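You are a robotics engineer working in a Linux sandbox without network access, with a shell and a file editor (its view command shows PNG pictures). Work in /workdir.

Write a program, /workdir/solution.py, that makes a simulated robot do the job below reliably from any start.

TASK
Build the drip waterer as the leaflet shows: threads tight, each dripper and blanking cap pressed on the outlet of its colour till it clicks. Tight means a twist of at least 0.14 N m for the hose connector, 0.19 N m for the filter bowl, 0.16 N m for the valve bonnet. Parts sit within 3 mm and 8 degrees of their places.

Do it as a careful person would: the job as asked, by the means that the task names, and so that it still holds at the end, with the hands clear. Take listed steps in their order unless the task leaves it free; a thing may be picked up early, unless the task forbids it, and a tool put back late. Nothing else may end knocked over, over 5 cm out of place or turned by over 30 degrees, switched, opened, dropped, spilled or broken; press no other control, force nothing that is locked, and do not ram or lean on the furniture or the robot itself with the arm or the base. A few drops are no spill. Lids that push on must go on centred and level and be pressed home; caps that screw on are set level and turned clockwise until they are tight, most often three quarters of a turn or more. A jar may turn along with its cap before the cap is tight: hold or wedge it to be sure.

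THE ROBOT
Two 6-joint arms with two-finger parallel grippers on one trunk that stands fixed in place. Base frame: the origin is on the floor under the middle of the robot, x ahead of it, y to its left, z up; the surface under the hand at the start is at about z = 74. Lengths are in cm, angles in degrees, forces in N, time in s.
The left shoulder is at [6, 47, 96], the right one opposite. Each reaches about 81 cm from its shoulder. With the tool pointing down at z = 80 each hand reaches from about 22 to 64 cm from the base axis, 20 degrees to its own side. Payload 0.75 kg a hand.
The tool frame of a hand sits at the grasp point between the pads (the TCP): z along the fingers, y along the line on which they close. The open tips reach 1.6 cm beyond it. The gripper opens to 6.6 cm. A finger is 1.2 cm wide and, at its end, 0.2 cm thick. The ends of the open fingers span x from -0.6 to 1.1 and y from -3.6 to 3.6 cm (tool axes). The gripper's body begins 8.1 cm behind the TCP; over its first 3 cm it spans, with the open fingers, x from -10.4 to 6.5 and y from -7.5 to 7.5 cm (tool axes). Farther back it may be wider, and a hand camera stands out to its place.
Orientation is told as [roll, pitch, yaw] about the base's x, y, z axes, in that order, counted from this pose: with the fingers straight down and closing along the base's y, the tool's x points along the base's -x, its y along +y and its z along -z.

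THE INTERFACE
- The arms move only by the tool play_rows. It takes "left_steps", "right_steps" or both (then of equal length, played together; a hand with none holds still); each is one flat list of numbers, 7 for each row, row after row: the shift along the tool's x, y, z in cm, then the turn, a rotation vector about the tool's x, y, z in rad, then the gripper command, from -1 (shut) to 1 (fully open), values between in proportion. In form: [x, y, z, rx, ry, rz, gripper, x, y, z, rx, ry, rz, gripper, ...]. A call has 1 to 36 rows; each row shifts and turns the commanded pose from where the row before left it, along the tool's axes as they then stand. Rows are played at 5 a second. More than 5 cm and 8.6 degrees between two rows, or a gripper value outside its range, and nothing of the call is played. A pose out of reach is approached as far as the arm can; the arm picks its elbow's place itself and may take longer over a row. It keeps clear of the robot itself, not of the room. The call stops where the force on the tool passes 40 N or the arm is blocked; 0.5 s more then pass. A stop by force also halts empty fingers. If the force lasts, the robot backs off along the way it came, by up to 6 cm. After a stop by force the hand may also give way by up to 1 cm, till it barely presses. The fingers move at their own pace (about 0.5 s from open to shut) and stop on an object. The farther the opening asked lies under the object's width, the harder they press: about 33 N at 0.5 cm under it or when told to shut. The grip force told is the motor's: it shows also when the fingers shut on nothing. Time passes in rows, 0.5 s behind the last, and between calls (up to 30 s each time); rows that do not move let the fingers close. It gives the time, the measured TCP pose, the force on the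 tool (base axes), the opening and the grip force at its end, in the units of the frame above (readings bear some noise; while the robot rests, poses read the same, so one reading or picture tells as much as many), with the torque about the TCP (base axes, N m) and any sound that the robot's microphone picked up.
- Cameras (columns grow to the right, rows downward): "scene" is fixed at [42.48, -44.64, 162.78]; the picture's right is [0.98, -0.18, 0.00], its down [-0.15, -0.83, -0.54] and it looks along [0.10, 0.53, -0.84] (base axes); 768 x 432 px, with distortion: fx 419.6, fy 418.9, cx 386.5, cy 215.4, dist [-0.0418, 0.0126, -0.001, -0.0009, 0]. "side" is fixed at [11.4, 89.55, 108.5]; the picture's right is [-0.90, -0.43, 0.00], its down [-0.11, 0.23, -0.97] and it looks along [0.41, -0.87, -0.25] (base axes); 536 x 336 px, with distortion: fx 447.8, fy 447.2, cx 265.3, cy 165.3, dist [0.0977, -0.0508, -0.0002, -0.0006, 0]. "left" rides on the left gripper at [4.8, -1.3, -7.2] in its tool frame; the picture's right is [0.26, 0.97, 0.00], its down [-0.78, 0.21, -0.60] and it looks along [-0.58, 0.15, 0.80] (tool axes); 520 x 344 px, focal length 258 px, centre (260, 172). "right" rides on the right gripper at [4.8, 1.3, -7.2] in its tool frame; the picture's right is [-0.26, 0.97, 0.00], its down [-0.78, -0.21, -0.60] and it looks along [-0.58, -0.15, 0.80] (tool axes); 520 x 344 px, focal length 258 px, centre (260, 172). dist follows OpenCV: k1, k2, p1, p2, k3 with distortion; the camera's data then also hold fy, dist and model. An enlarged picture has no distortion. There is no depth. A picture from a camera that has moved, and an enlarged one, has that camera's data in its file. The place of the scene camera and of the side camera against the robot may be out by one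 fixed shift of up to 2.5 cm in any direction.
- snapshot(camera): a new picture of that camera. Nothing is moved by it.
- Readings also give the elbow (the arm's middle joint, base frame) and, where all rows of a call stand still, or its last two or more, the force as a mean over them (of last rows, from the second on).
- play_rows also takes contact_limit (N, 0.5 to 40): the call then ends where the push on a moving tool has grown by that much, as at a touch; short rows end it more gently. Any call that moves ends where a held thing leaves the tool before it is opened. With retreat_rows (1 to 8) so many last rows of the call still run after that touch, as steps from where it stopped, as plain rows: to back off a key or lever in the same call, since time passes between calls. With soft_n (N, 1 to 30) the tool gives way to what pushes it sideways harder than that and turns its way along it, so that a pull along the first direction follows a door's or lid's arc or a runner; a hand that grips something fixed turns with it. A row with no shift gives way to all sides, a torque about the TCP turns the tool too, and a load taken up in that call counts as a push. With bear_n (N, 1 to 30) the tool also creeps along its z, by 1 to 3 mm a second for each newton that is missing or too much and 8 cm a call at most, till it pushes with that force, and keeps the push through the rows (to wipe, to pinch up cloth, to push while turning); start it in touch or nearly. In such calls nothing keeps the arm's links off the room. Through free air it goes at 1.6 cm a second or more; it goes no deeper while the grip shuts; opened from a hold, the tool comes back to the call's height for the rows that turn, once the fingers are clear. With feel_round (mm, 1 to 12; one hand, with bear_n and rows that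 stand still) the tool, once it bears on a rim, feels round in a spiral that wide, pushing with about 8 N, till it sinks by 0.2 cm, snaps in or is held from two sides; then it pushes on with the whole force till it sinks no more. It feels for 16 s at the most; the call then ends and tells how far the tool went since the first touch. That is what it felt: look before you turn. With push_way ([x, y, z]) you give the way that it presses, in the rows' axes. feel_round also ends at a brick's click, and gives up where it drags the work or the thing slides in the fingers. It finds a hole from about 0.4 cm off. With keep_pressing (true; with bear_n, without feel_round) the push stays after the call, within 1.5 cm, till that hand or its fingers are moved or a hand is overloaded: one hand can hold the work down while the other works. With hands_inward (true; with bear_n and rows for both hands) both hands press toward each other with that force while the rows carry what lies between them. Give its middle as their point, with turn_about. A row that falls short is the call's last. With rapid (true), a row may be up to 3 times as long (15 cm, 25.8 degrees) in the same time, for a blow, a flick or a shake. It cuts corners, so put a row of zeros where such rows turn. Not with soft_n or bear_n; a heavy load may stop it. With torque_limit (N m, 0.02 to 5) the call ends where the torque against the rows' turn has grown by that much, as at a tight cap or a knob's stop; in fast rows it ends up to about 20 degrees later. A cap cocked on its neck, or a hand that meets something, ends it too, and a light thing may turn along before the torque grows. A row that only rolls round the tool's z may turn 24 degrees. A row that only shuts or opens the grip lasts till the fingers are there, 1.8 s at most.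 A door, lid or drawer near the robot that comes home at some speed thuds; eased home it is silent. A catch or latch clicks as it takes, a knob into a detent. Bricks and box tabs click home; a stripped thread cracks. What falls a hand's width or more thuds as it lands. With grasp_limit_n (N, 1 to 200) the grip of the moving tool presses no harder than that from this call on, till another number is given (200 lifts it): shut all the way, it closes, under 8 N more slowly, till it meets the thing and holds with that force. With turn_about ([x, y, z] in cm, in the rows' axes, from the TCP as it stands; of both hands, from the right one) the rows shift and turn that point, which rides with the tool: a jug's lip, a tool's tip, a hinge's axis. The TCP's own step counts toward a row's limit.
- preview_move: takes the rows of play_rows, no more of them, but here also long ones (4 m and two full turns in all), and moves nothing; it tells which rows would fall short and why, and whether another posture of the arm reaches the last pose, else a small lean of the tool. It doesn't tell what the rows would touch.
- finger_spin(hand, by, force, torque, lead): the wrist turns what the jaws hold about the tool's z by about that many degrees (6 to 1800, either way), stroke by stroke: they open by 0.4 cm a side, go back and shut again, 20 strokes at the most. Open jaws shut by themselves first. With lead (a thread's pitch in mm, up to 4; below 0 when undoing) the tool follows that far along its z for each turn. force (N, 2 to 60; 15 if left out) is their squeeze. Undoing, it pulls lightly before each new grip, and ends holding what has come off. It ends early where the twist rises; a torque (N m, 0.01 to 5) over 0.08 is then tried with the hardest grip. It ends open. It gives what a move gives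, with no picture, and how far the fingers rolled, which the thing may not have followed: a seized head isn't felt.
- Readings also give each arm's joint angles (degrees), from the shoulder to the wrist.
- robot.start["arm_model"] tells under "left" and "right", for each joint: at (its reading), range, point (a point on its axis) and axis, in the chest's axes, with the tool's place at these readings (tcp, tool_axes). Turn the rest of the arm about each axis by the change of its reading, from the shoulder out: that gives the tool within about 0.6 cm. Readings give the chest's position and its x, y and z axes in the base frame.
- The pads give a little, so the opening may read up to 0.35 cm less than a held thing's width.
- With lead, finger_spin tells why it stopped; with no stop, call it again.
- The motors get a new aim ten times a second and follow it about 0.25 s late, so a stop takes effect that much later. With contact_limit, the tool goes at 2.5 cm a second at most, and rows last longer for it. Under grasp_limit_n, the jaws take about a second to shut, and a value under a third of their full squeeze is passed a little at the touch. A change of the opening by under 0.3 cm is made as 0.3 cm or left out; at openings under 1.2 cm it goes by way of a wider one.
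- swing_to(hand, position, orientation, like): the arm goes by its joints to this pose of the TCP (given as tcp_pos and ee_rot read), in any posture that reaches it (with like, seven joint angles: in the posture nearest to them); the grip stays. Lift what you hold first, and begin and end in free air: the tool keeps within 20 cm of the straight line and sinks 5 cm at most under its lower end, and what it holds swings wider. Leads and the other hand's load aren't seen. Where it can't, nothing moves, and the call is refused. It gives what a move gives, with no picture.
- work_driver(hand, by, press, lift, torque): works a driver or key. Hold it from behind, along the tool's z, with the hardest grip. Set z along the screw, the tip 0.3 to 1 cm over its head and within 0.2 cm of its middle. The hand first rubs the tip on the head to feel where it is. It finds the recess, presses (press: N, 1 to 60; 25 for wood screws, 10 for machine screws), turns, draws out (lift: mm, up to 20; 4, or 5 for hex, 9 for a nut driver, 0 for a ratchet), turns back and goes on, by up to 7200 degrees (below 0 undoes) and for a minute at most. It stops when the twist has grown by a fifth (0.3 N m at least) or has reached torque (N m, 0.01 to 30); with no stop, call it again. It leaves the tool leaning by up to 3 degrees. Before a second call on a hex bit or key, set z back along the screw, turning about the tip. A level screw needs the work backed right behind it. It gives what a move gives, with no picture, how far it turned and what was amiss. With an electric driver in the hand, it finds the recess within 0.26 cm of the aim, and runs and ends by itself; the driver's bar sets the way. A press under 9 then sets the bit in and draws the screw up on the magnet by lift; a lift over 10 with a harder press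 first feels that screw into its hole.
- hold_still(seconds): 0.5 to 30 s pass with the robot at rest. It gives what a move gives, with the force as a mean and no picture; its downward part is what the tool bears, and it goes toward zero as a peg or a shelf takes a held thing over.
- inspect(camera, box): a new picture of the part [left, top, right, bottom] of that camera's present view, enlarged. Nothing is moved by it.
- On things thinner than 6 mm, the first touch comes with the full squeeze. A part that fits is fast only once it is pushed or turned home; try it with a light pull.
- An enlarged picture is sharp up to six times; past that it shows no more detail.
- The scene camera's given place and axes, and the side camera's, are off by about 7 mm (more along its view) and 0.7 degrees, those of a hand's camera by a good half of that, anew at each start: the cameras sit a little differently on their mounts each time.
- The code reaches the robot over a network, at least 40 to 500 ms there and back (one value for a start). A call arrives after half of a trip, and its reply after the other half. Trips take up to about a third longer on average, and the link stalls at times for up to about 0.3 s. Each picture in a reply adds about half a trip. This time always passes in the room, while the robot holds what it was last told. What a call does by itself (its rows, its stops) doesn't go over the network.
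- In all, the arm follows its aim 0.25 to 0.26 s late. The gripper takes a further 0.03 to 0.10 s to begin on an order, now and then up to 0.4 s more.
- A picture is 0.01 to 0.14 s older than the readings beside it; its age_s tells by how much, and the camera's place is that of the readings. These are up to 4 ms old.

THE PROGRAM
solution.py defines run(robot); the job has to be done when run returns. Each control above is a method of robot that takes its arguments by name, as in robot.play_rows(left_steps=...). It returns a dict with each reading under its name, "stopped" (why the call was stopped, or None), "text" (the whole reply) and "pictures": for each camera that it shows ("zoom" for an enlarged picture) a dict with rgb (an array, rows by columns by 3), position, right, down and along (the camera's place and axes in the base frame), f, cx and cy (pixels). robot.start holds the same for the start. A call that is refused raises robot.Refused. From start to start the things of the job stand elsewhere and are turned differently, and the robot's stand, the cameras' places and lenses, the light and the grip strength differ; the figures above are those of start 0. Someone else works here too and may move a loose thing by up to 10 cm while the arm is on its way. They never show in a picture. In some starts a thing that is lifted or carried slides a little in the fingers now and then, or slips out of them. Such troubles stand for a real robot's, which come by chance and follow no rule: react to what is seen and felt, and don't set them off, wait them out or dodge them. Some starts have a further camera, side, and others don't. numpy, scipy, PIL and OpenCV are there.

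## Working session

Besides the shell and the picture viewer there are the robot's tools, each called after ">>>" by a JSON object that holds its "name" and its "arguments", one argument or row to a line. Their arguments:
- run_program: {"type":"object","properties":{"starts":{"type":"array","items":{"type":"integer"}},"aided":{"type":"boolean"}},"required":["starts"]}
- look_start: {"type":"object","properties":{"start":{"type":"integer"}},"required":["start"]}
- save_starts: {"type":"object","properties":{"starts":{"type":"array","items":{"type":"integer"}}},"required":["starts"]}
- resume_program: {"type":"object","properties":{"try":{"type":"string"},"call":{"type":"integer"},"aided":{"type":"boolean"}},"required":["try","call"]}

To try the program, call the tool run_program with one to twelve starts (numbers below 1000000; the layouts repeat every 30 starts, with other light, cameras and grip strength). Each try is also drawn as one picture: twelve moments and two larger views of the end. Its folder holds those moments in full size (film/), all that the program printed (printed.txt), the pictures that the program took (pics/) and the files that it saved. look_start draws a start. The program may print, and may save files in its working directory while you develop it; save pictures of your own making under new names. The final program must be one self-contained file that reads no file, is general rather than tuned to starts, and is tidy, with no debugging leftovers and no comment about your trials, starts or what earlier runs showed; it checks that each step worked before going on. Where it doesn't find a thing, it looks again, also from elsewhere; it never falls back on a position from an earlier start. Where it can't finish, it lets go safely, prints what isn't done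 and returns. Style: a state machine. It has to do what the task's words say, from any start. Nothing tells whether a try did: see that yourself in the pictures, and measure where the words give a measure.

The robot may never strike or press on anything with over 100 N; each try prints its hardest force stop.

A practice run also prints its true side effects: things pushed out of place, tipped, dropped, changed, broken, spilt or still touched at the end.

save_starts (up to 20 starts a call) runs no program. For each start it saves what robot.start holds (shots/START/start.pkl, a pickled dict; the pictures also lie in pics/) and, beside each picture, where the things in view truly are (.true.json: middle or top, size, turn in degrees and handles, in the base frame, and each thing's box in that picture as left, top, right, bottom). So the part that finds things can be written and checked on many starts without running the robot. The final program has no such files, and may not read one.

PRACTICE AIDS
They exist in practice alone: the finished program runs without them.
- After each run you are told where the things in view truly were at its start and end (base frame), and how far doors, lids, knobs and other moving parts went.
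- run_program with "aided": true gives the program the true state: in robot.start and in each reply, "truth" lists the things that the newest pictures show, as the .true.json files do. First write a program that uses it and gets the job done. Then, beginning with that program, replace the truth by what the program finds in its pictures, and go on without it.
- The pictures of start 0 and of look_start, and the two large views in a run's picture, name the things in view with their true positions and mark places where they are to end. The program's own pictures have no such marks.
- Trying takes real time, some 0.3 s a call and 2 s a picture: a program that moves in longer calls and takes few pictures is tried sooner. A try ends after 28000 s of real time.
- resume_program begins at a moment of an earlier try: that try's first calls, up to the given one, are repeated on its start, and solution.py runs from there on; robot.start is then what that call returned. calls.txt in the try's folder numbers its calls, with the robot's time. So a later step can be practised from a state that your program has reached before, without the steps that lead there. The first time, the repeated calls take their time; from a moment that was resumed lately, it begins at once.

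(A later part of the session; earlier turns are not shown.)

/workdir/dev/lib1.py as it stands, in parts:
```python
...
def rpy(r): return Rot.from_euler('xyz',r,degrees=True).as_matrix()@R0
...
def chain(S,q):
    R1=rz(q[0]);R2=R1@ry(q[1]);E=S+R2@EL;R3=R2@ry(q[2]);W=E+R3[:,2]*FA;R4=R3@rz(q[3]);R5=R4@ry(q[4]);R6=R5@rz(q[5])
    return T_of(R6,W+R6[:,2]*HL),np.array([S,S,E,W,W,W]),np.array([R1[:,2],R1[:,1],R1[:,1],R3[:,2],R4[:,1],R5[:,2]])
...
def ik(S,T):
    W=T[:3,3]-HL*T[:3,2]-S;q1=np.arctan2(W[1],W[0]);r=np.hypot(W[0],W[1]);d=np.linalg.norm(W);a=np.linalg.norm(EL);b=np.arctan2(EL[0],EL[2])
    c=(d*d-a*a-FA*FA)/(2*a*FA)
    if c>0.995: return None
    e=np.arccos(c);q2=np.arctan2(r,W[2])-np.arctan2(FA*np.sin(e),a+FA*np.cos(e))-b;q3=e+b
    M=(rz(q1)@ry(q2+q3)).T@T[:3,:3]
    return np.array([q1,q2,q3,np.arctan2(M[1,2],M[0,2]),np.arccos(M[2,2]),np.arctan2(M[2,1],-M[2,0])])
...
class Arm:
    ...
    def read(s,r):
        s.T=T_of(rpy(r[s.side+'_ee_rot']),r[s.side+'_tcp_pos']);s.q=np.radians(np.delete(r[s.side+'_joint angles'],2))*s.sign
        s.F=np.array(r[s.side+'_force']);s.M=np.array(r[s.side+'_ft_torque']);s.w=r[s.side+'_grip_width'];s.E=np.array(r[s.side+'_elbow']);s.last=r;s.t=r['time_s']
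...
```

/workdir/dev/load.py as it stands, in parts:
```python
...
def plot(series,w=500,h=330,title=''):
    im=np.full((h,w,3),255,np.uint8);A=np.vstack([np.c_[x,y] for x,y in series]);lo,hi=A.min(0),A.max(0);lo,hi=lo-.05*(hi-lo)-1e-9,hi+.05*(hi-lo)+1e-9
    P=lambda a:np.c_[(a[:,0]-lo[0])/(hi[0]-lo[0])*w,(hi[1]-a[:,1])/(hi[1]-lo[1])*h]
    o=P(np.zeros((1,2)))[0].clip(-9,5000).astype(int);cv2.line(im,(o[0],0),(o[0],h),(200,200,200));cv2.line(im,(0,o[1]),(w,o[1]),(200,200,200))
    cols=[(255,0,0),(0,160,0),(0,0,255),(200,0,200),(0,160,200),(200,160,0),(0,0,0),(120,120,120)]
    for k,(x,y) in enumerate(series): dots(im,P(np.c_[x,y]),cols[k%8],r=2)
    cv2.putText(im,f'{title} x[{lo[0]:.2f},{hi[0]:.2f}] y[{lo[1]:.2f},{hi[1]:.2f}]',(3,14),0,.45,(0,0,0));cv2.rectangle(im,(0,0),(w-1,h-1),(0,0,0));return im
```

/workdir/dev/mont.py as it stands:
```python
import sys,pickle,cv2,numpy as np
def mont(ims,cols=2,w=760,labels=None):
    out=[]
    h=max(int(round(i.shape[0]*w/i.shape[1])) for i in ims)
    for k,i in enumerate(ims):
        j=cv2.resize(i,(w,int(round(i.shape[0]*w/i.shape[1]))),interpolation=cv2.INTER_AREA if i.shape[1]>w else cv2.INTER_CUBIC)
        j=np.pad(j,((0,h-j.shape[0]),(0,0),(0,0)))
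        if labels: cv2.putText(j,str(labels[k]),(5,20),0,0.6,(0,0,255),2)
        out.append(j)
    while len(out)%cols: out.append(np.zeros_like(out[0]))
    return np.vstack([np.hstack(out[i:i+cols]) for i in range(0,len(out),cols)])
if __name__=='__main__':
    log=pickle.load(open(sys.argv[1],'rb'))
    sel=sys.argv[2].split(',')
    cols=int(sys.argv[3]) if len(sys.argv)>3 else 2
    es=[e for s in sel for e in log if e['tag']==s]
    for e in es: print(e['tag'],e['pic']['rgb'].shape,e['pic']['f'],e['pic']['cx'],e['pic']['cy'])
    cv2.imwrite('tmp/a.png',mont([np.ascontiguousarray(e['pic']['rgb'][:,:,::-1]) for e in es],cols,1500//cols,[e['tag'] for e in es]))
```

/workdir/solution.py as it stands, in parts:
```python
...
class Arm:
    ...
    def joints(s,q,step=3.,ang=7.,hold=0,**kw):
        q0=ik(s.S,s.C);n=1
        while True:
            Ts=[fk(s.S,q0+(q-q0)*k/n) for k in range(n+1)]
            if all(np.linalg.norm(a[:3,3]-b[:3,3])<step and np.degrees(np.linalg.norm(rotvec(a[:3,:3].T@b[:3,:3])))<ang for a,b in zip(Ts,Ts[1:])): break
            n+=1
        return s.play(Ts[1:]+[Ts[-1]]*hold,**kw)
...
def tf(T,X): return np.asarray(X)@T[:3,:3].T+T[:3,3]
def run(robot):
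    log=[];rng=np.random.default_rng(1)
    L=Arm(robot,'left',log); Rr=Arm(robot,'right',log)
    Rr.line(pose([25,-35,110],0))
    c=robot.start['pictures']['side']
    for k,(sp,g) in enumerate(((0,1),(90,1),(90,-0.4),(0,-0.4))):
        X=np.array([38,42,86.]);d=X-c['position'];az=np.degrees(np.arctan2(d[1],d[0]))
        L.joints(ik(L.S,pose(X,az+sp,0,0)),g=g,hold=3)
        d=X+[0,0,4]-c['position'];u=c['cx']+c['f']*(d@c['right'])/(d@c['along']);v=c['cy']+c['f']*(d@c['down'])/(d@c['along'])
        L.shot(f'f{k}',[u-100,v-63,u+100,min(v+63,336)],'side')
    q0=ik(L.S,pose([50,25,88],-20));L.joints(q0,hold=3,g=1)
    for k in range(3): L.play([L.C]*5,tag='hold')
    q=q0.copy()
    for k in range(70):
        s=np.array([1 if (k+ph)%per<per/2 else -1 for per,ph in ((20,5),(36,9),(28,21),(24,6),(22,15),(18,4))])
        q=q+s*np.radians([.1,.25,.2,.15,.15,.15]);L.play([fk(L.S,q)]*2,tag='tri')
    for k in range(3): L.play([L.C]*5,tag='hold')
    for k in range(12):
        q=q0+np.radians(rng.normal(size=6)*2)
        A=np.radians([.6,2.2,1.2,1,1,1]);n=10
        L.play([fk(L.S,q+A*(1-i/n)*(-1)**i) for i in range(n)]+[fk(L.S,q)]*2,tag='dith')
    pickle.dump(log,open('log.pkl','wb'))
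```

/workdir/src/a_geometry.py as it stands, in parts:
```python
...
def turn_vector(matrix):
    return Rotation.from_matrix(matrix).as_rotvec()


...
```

>>> {"name": "run_program", "arguments": {
  "starts": [0],
  "aided": true
}}

```text
start 0: the program crashed; ended at 124 s after 87 calls; force stops 0; side effects: none; picture: runs/007_start0/film.png
truly, at the start (base frame, cm): drip manifold middle [60.4, 11.3, 77.5], turned -96.0 degrees; filter screen middle [62.0, 33.5, 76.6], turned -111.0 degrees; valve piston middle [45.7, 31.0, 75.7], turned -78.0 degrees; valve spring middle [50.6, 36.2, 75.0], turned -69.0 degrees; filter bowl middle [41.0, 45.9, 77.1], turned -83.0 degrees; valve bonnet middle [52.0, 49.7, 76.5], turned -107.0 degrees; hose connector middle [44.6, 23.3, 76.1], turned -101.0 degrees; blue dripper middle [63.7, -18.1, 75.5], turned -71.0 degrees; yellow dripper middle [51.2, -18.2, 75.5], turned -73.0 degrees; green dripper middle [55.8, -21.7, 75.5], turned -75.0 degrees; red dripper middle [42.8, -10.5, 75.5], turned -81.0 degrees; blanking cap middle [57.9, -16.1, 74.9], turned -102.0 degrees; blanking cap middle [61.0, -30.0, 74.9], turned -56.0 degrees
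truly, at the end (base frame, cm): drip manifold middle [60.4, 11.3, 77.5], turned -96.0 degrees; filter screen middle [62.0, 33.5, 76.6], turned -111.0 degrees; valve piston middle [45.7, 31.0, 75.7], turned -78.0 degrees; valve spring middle [50.6, 36.2, 75.0], turned -69.0 degrees; filter bowl middle [41.0, 45.9, 77.1], turned -83.0 degrees; valve bonnet middle [52.0, 49.7, 76.5], turned -107.0 degrees; hose connector middle [44.6, 23.3, 76.1], turned -101.0 degrees; blue dripper middle [63.7, -18.1, 75.5], turned -71.0 degrees; yellow dripper middle [51.2, -18.2, 75.5], turned -73.0 degrees; green dripper middle [55.8, -21.7, 75.5], turned -75.0 degrees; red dripper middle [42.8, -10.5, 75.5], turned -81.0 degrees; blanking cap middle [57.9, -16.1, 74.9], turned -102.0 degrees; blanking cap middle [61.0, -30.0, 74.9], turned -56.0 degrees; drip waterer leaflet middle [84.6, 0.4, 87.3], turned -80.0 degrees
Traceback (most recent call last):
  File "solution.py", line 91, in run
    L.play([fk(L.S,q+A*(1-i/n)*(-1)**i) for i in range(n)]+[fk(L.S,q)]*2,tag='dith')
    ~~~~~~^^^^^^^^^^^^^^^^^^^^^^^^^^^^^^^^^^^^^^^^^^^^^^^^^^^^^^^^^^^^^^^^^^^^^^^^^^
  File "solution.py", line 43, in play
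    r=s.robot.play_rows(**{s.side+'_steps':[float(v) for row in rows[i:i+36] for v in row]},**kw)
Refused: row 1 steps farther than a row can; nothing moved
```

```bash
cd /workdir; python3 dev/mont.py runs/007_start0/log.pkl f0,f1,f2,f3 2; cp tmp/a.png tmp/b.png; cat > tmp/t9.py <<'E'
exec(open('dev/load.py').read())
from lib1 import fk,chain,jac,ik,rpy
S=np.array([6,47.,96]);sg=np.array([-1,1,1,-1,1,-1])
def qfit(r):
    q0=np.radians(np.delete(r['left_joint angles'],2))*sg;R=rpy(r['left_ee_rot'])
    def res(q):
        T,P,A=chain(S,q)
        return np.concatenate([(q-q0)/DEG/.03,(T[:3,3]-r['left_tcp_pos'])/.004,turn_vector(T[:3,:3]@R.T)/DEG/.03,(P[2]-r['left_elbow'])/.004])
    x=least_squares(res,q0);return x.x,np.sqrt(np.mean(x.fun**2))
log=pickle.load(open('runs/007_start0/log.pkl','rb'))
D={}
for e in log:
    if e['kind']=='move' and e['tag']:
        q,c=qfit(e['r']);D.setdefault(e['tag'],[]).append((ik(S,e['C'])/DEG,q/DEG,e['r']['left_force'],e['r']['left_ft_torque'],c))
for t in ('hold','dith'):
    for d in D[t]: print(t,d[0]-d[1],d[2],d[3],round(d[4],1))
C=np.array([d[0] for d in D['tri']]);Q=np.array([d[1] for d in D['tri']])
cv2.imwrite('tmp/a.png',mont([plot([(np.arange(70),C[:,j]-C[0,j]),(np.arange(70),Q[:,j]-C[0,j])],title=f'j{j}') for j in range(6)],3,500))
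E
python3 tmp/t9.py
```

```text
Traceback (most recent call last):
  File "/workdir/dev/mont.py", line 13, in <module>
    log=pickle.load(open(sys.argv[1],'rb'))
                    ~~~~^^^^^^^^^^^^^^^^^^
FileNotFoundError: [Errno 2] No such file or directory: 'runs/007_start0/log.pkl'
Traceback (most recent call last):
  File "/workdir/tmp/t9.py", line 10, in <module>
    log=pickle.load(open('runs/007_start0/log.pkl','rb'))
                    ~~~~^^^^^^^^^^^^^^^^^^^^^^^^^^^^^^^^
FileNotFoundError: [Errno 2] No such file or directory: 'runs/007_start0/log.pkl'
```

View /workdir/tmp/a.png

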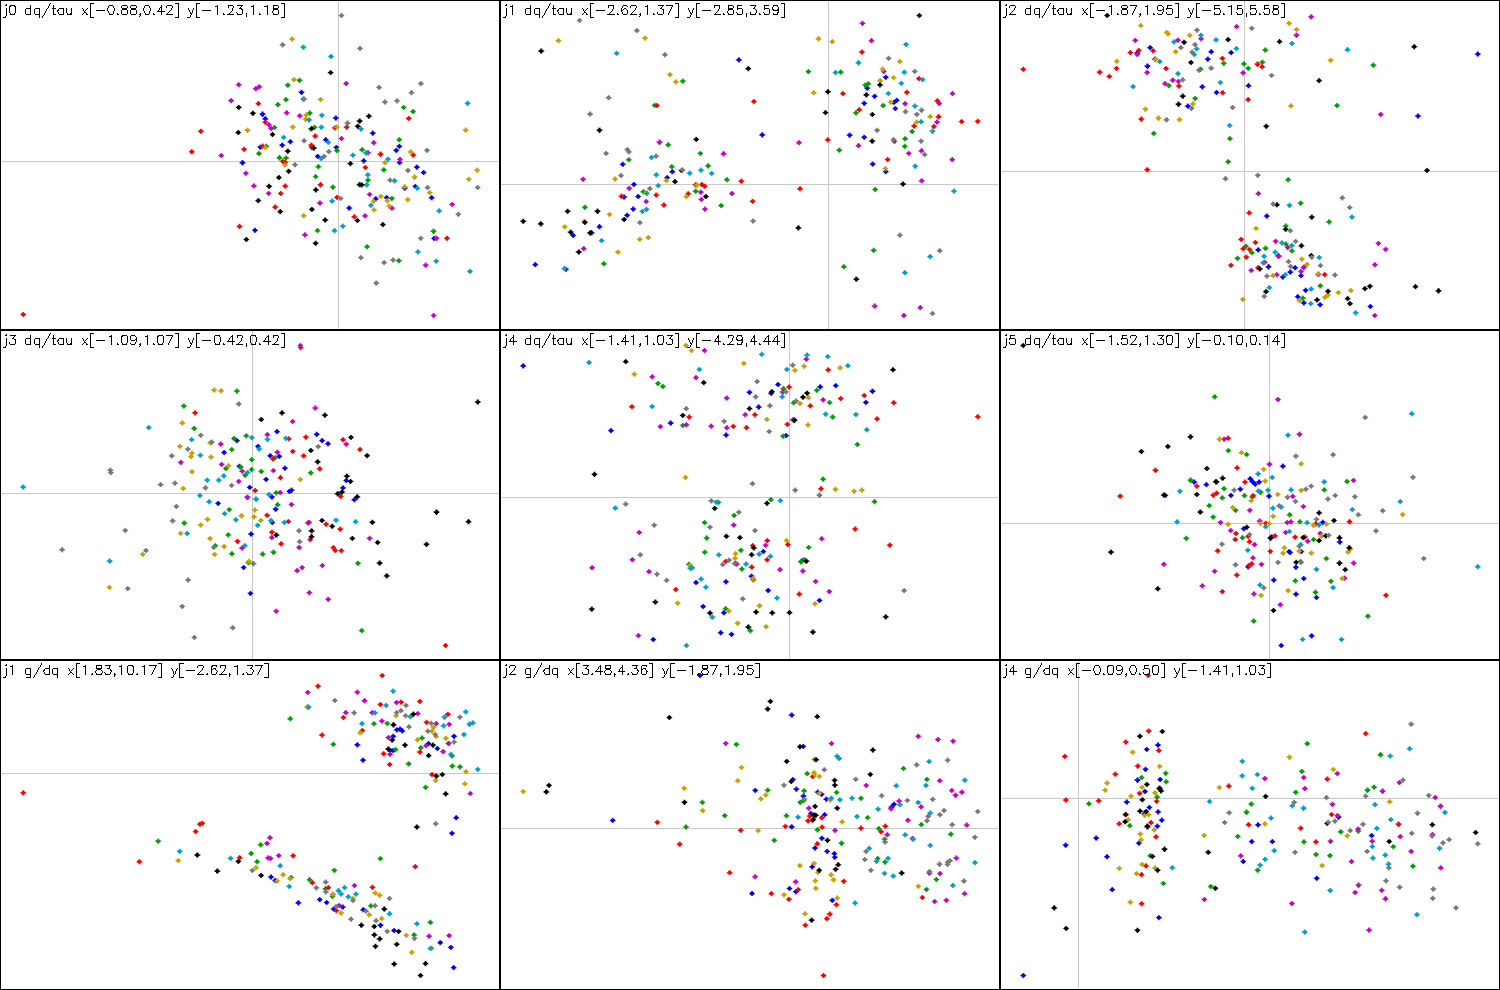

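View /workdir/tmp/b.png

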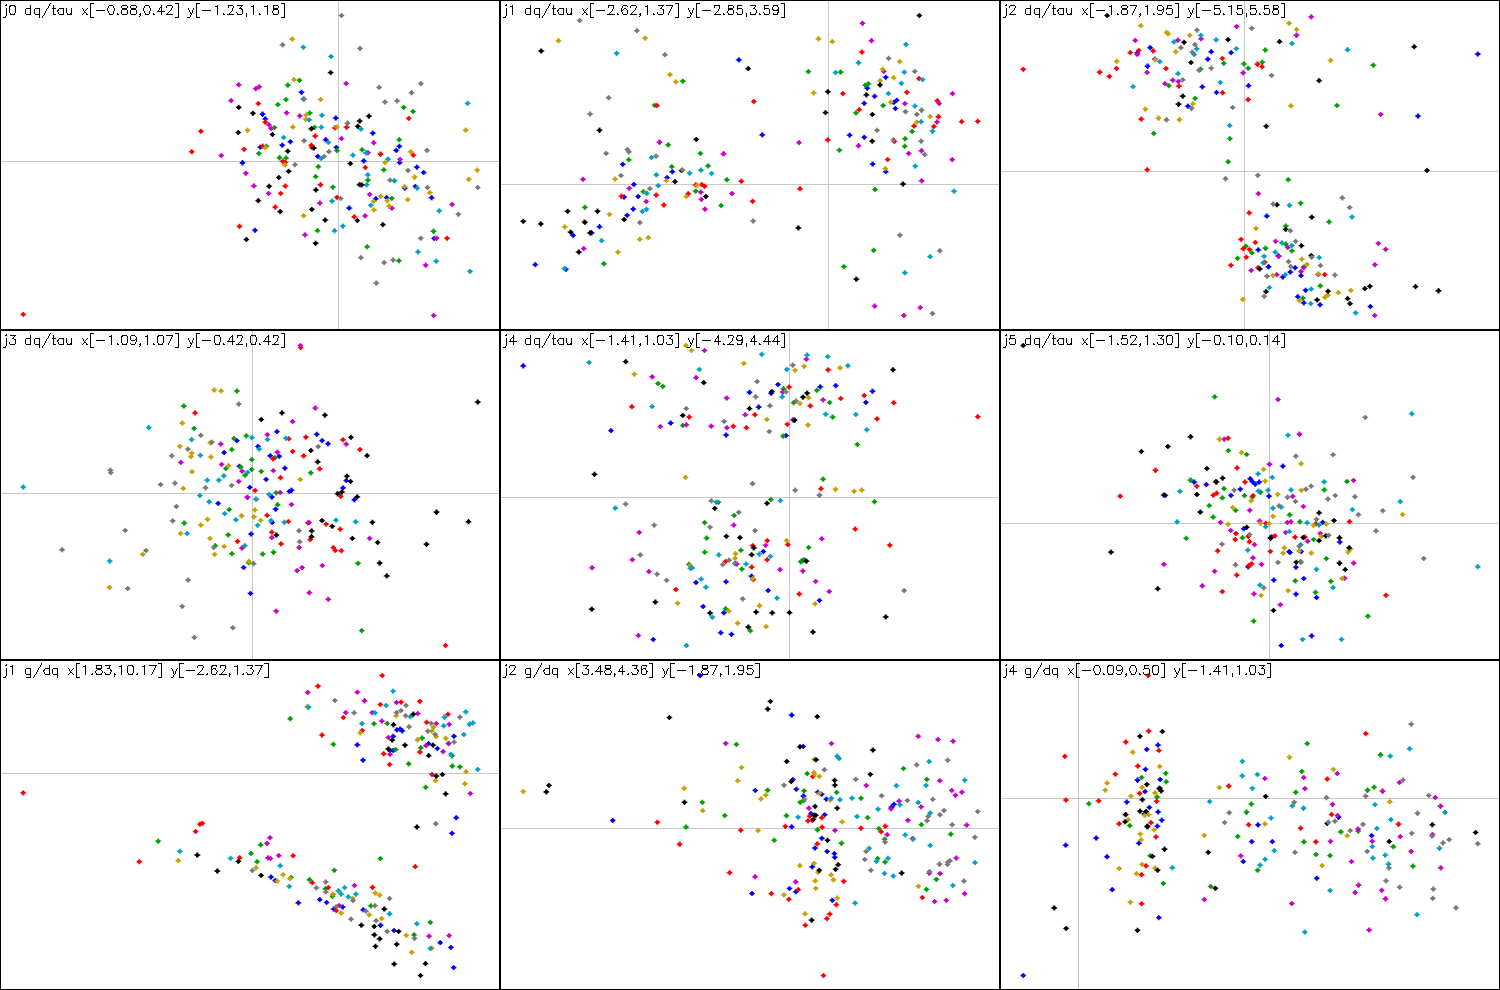

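```bash
cd /workdir; python3 - <<'E'
s=open('solution.py').read()
s=s.replace("        A=np.radians([.6,2.2","        L.joints(q);A=np.radians([.6,2.0")
s=s.replace("def run(robot):\n    log=[];","def run(robot):\n    log=[]\n    try: main(robot,log)\n    finally: pickle.dump(log,open('log.pkl','wb'))\ndef main(robot,log):\n    ")
s=s.replace("A=np.radians([.6,2.0,1.2,1,1,1])","A=np.radians([.6,1.7,1.2,1,1,1])*[1,1,-1,1,1,1]")
open('solution.py','w').write(s)
E
rm -f tmp/a.png tmp/b.png
```

```text
(no output)
```

>>> {"name": "run_program", "arguments": {
  "starts": [0]
}}

```text
start 0: the program ran to its end; ended at 177 s after 110 calls; force stops 0; side effects: none; picture: runs/008_start0/film.png
truly, at the start (base frame, cm): drip manifold middle [60.4, 11.3, 77.5], turned -96.0 degrees; filter screen middle [62.0, 33.5, 76.6], turned -111.0 degrees; valve piston middle [45.7, 31.0, 75.7], turned -78.0 degrees; valve spring middle [50.6, 36.2, 75.0], turned -69.0 degrees; filter bowl middle [41.0, 45.9, 77.1], turned -83.0 degrees; valve bonnet middle [52.0, 49.7, 76.5], turned -107.0 degrees; hose connector middle [44.6, 23.3, 76.1], turned -101.0 degrees; blue dripper middle [63.7, -18.1, 75.5], turned -71.0 degrees; yellow dripper middle [51.2, -18.2, 75.5], turned -73.0 degrees; green dripper middle [55.8, -21.7, 75.5], turned -75.0 degrees; red dripper middle [42.8, -10.5, 75.5], turned -81.0 degrees; blanking cap middle [57.9, -16.1, 74.9], turned -102.0 degrees; blanking cap middle [61.0, -30.0, 74.9], turned -56.0 degrees
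truly, at the end (base frame, cm): drip manifold middle [60.4, 11.3, 77.5], turned -96.0 degrees; filter screen middle [62.0, 33.5, 76.6], turned -111.0 degrees; valve piston middle [45.7, 31.0, 75.7], turned -78.0 degrees; valve spring middle [50.6, 36.2, 75.0], turned -69.0 degrees; filter bowl middle [41.0, 45.9, 77.1], turned -83.0 degrees; valve bonnet middle [52.0, 49.7, 76.5], turned -107.0 degrees; hose connector middle [44.6, 23.3, 76.1], turned -101.0 degrees; blue dripper middle [63.7, -18.1, 75.5], turned -71.0 degrees; yellow dripper middle [51.2, -18.2, 75.5], turned -73.0 degrees; green dripper middle [55.8, -21.7, 75.5], turned -75.0 degrees; red dripper middle [42.8, -10.5, 75.5], turned -81.0 degrees; blanking cap middle [57.9, -16.1, 74.9], turned -102.0 degrees; blanking cap middle [61.0, -30.0, 74.9], turned -56.0 degrees; drip waterer leaflet middle [84.6, 0.4, 87.3], turned -80.0 degrees
```

```bash
cd /workdir; python3 dev/mont.py runs/008_start0/log.pkl f0,f1,f2,f3 2 && mv tmp/a.png tmp/b.png; sed -i 's/007_/008_/' tmp/t9.py; python3 tmp/t9.py
```

```text
f0 (332, 536, 3) 1182.4 344.1 82.5
f1 (332, 536, 3) 1182.4 344.1 82.5
f2 (332, 536, 3) 1182.4 344.1 82.5
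f3 (332, 536, 3) 1182.4 344.1 82.5
hold [ 0.05 -0.05  0.06  0.69  0.02 -0.43] [-8.4, 4.4, 0.3] [-0.15, -0.2, -0.02] 3.4
hold [ 0.07 -0.06  0.12  0.67  0.01 -0.41] [-7.2, 4.1, -0.3] [-0.14, -0.15, -0.03] 3.3
hold [ 0.07 -0.07  0.14  0.67  0.01 -0.41] [-6.3, 3.0, -0.5] [-0.12, -0.13, 0.01] 3.3
hold [-0.17 -0.13  0.37  0.61 -0.29 -0.23] [-7.4, 3.5, -0.3] [-0.11, -0.26, 0.02] 3.0
hold [-0.16 -0.14  0.39  0.62 -0.28 -0.22] [-6.1, 3.8, -0.9] [-0.09, -0.19, 0.01] 3.0
hold [-0.15 -0.23  0.53  0.61 -0.41 -0.22] [-5.9, 2.8, -0.6] [-0.09, -0.17, 0.02] 2.5
dith [-0.08 -0.62 -0.15  0.61 -0.03 -0.23] [-5.3, 2.5, -1.4] [0.0, -0.13, -0.03] 1.9
dith [-0.08 -1.1   0.08  0.68 -0.   -0.31] [7.0, -3.7, -1.0] [0.02, 0.2, -0.03] 2.7
dith [-0.06 -1.14  0.    0.55 -0.24 -0.3 ] [-3.3, 0.8, -2.1] [-0.13, -0.1, 0.03] 2.2
dith [-0.06 -1.19 -0.05  0.53 -0.13 -0.13] [-1.1, 0.5, -2.5] [-0.13, -0.12, 0.01] 2.4
dith [-0.07 -1.03 -0.11  0.57 -0.05 -0.31] [0.9, -1.2, -0.7] [0.1, 0.04, 0.01] 1.5
dith [-0.16 -0.69  0.09  0.63 -0.28 -0.31] [-2.2, 0.4, -1.0] [0.05, -0.01, 0.01] 2.0
dith [-0.13 -1.17 -0.03  0.49 -0.19 -0.31] [-3.5, 1.7, -2.8] [-0.2, -0.22, 0.01] 1.6
dith [-0.06 -0.62 -0.16  0.48  0.12 -0.46] [-3.3, 2.2, -0.8] [-0.09, -0.09, 0.0] 2.6
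dith [-0.19 -0.49 -0.    0.57 -0.09 -0.48] [1.8, -0.4, 0.1] [0.09, 0.12, -0.04] 1.5
dith [-0.08 -1.4   0.12  0.6  -0.27 -0.25] [-1.4, 1.2, -3.4] [-0.13, -0.21, -0.04] 2.2
dith [-0.11 -0.62 -0.1   0.46  0.07 -0.27] [2.5, -1.3, -0.1] [0.07, 0.1, 0.02] 1.3
dith [-0.   -0.68  0.18  0.64 -0.26 -0.03] [0.6, 0.0, 0.0] [0.01, 0.16, 0.02] 2.1
```

```bash
cd /workdir; ls; ls src dev tmp runs; wc -l src/* dev/*
```

```text
dev
pics
runs
shots
solution.py
src
start0
tmp
dev:
geo.py
lib0.py
lib1.py
load.py
mont.py

runs:
003_start10
004_start10
005_start1
005_start10
005_start14
005_start2
006_start16
006_start2
006_start25
006_start28
007_start0
008_start0

src:
a_geometry.py
c_picture.py
d_manifold.py

tmp:
P.pkl
V.pkl
a.png
b.png
ba.py
cal.pkl
cal2.pkl
m0.png
m1.png
m2.png
m3.png
m4.png
t1.py
t2.py
t3.py
t4.py
t5.py
t6.py
t7.py
t8.py
t9.py
  104 src/a_geometry.py
   85 src/c_picture.py
  200 src/d_manifold.py
   20 dev/geo.py
   32 dev/lib0.py
   70 dev/lib1.py
   22 dev/load.py
   18 dev/mont.py
  551 total
```

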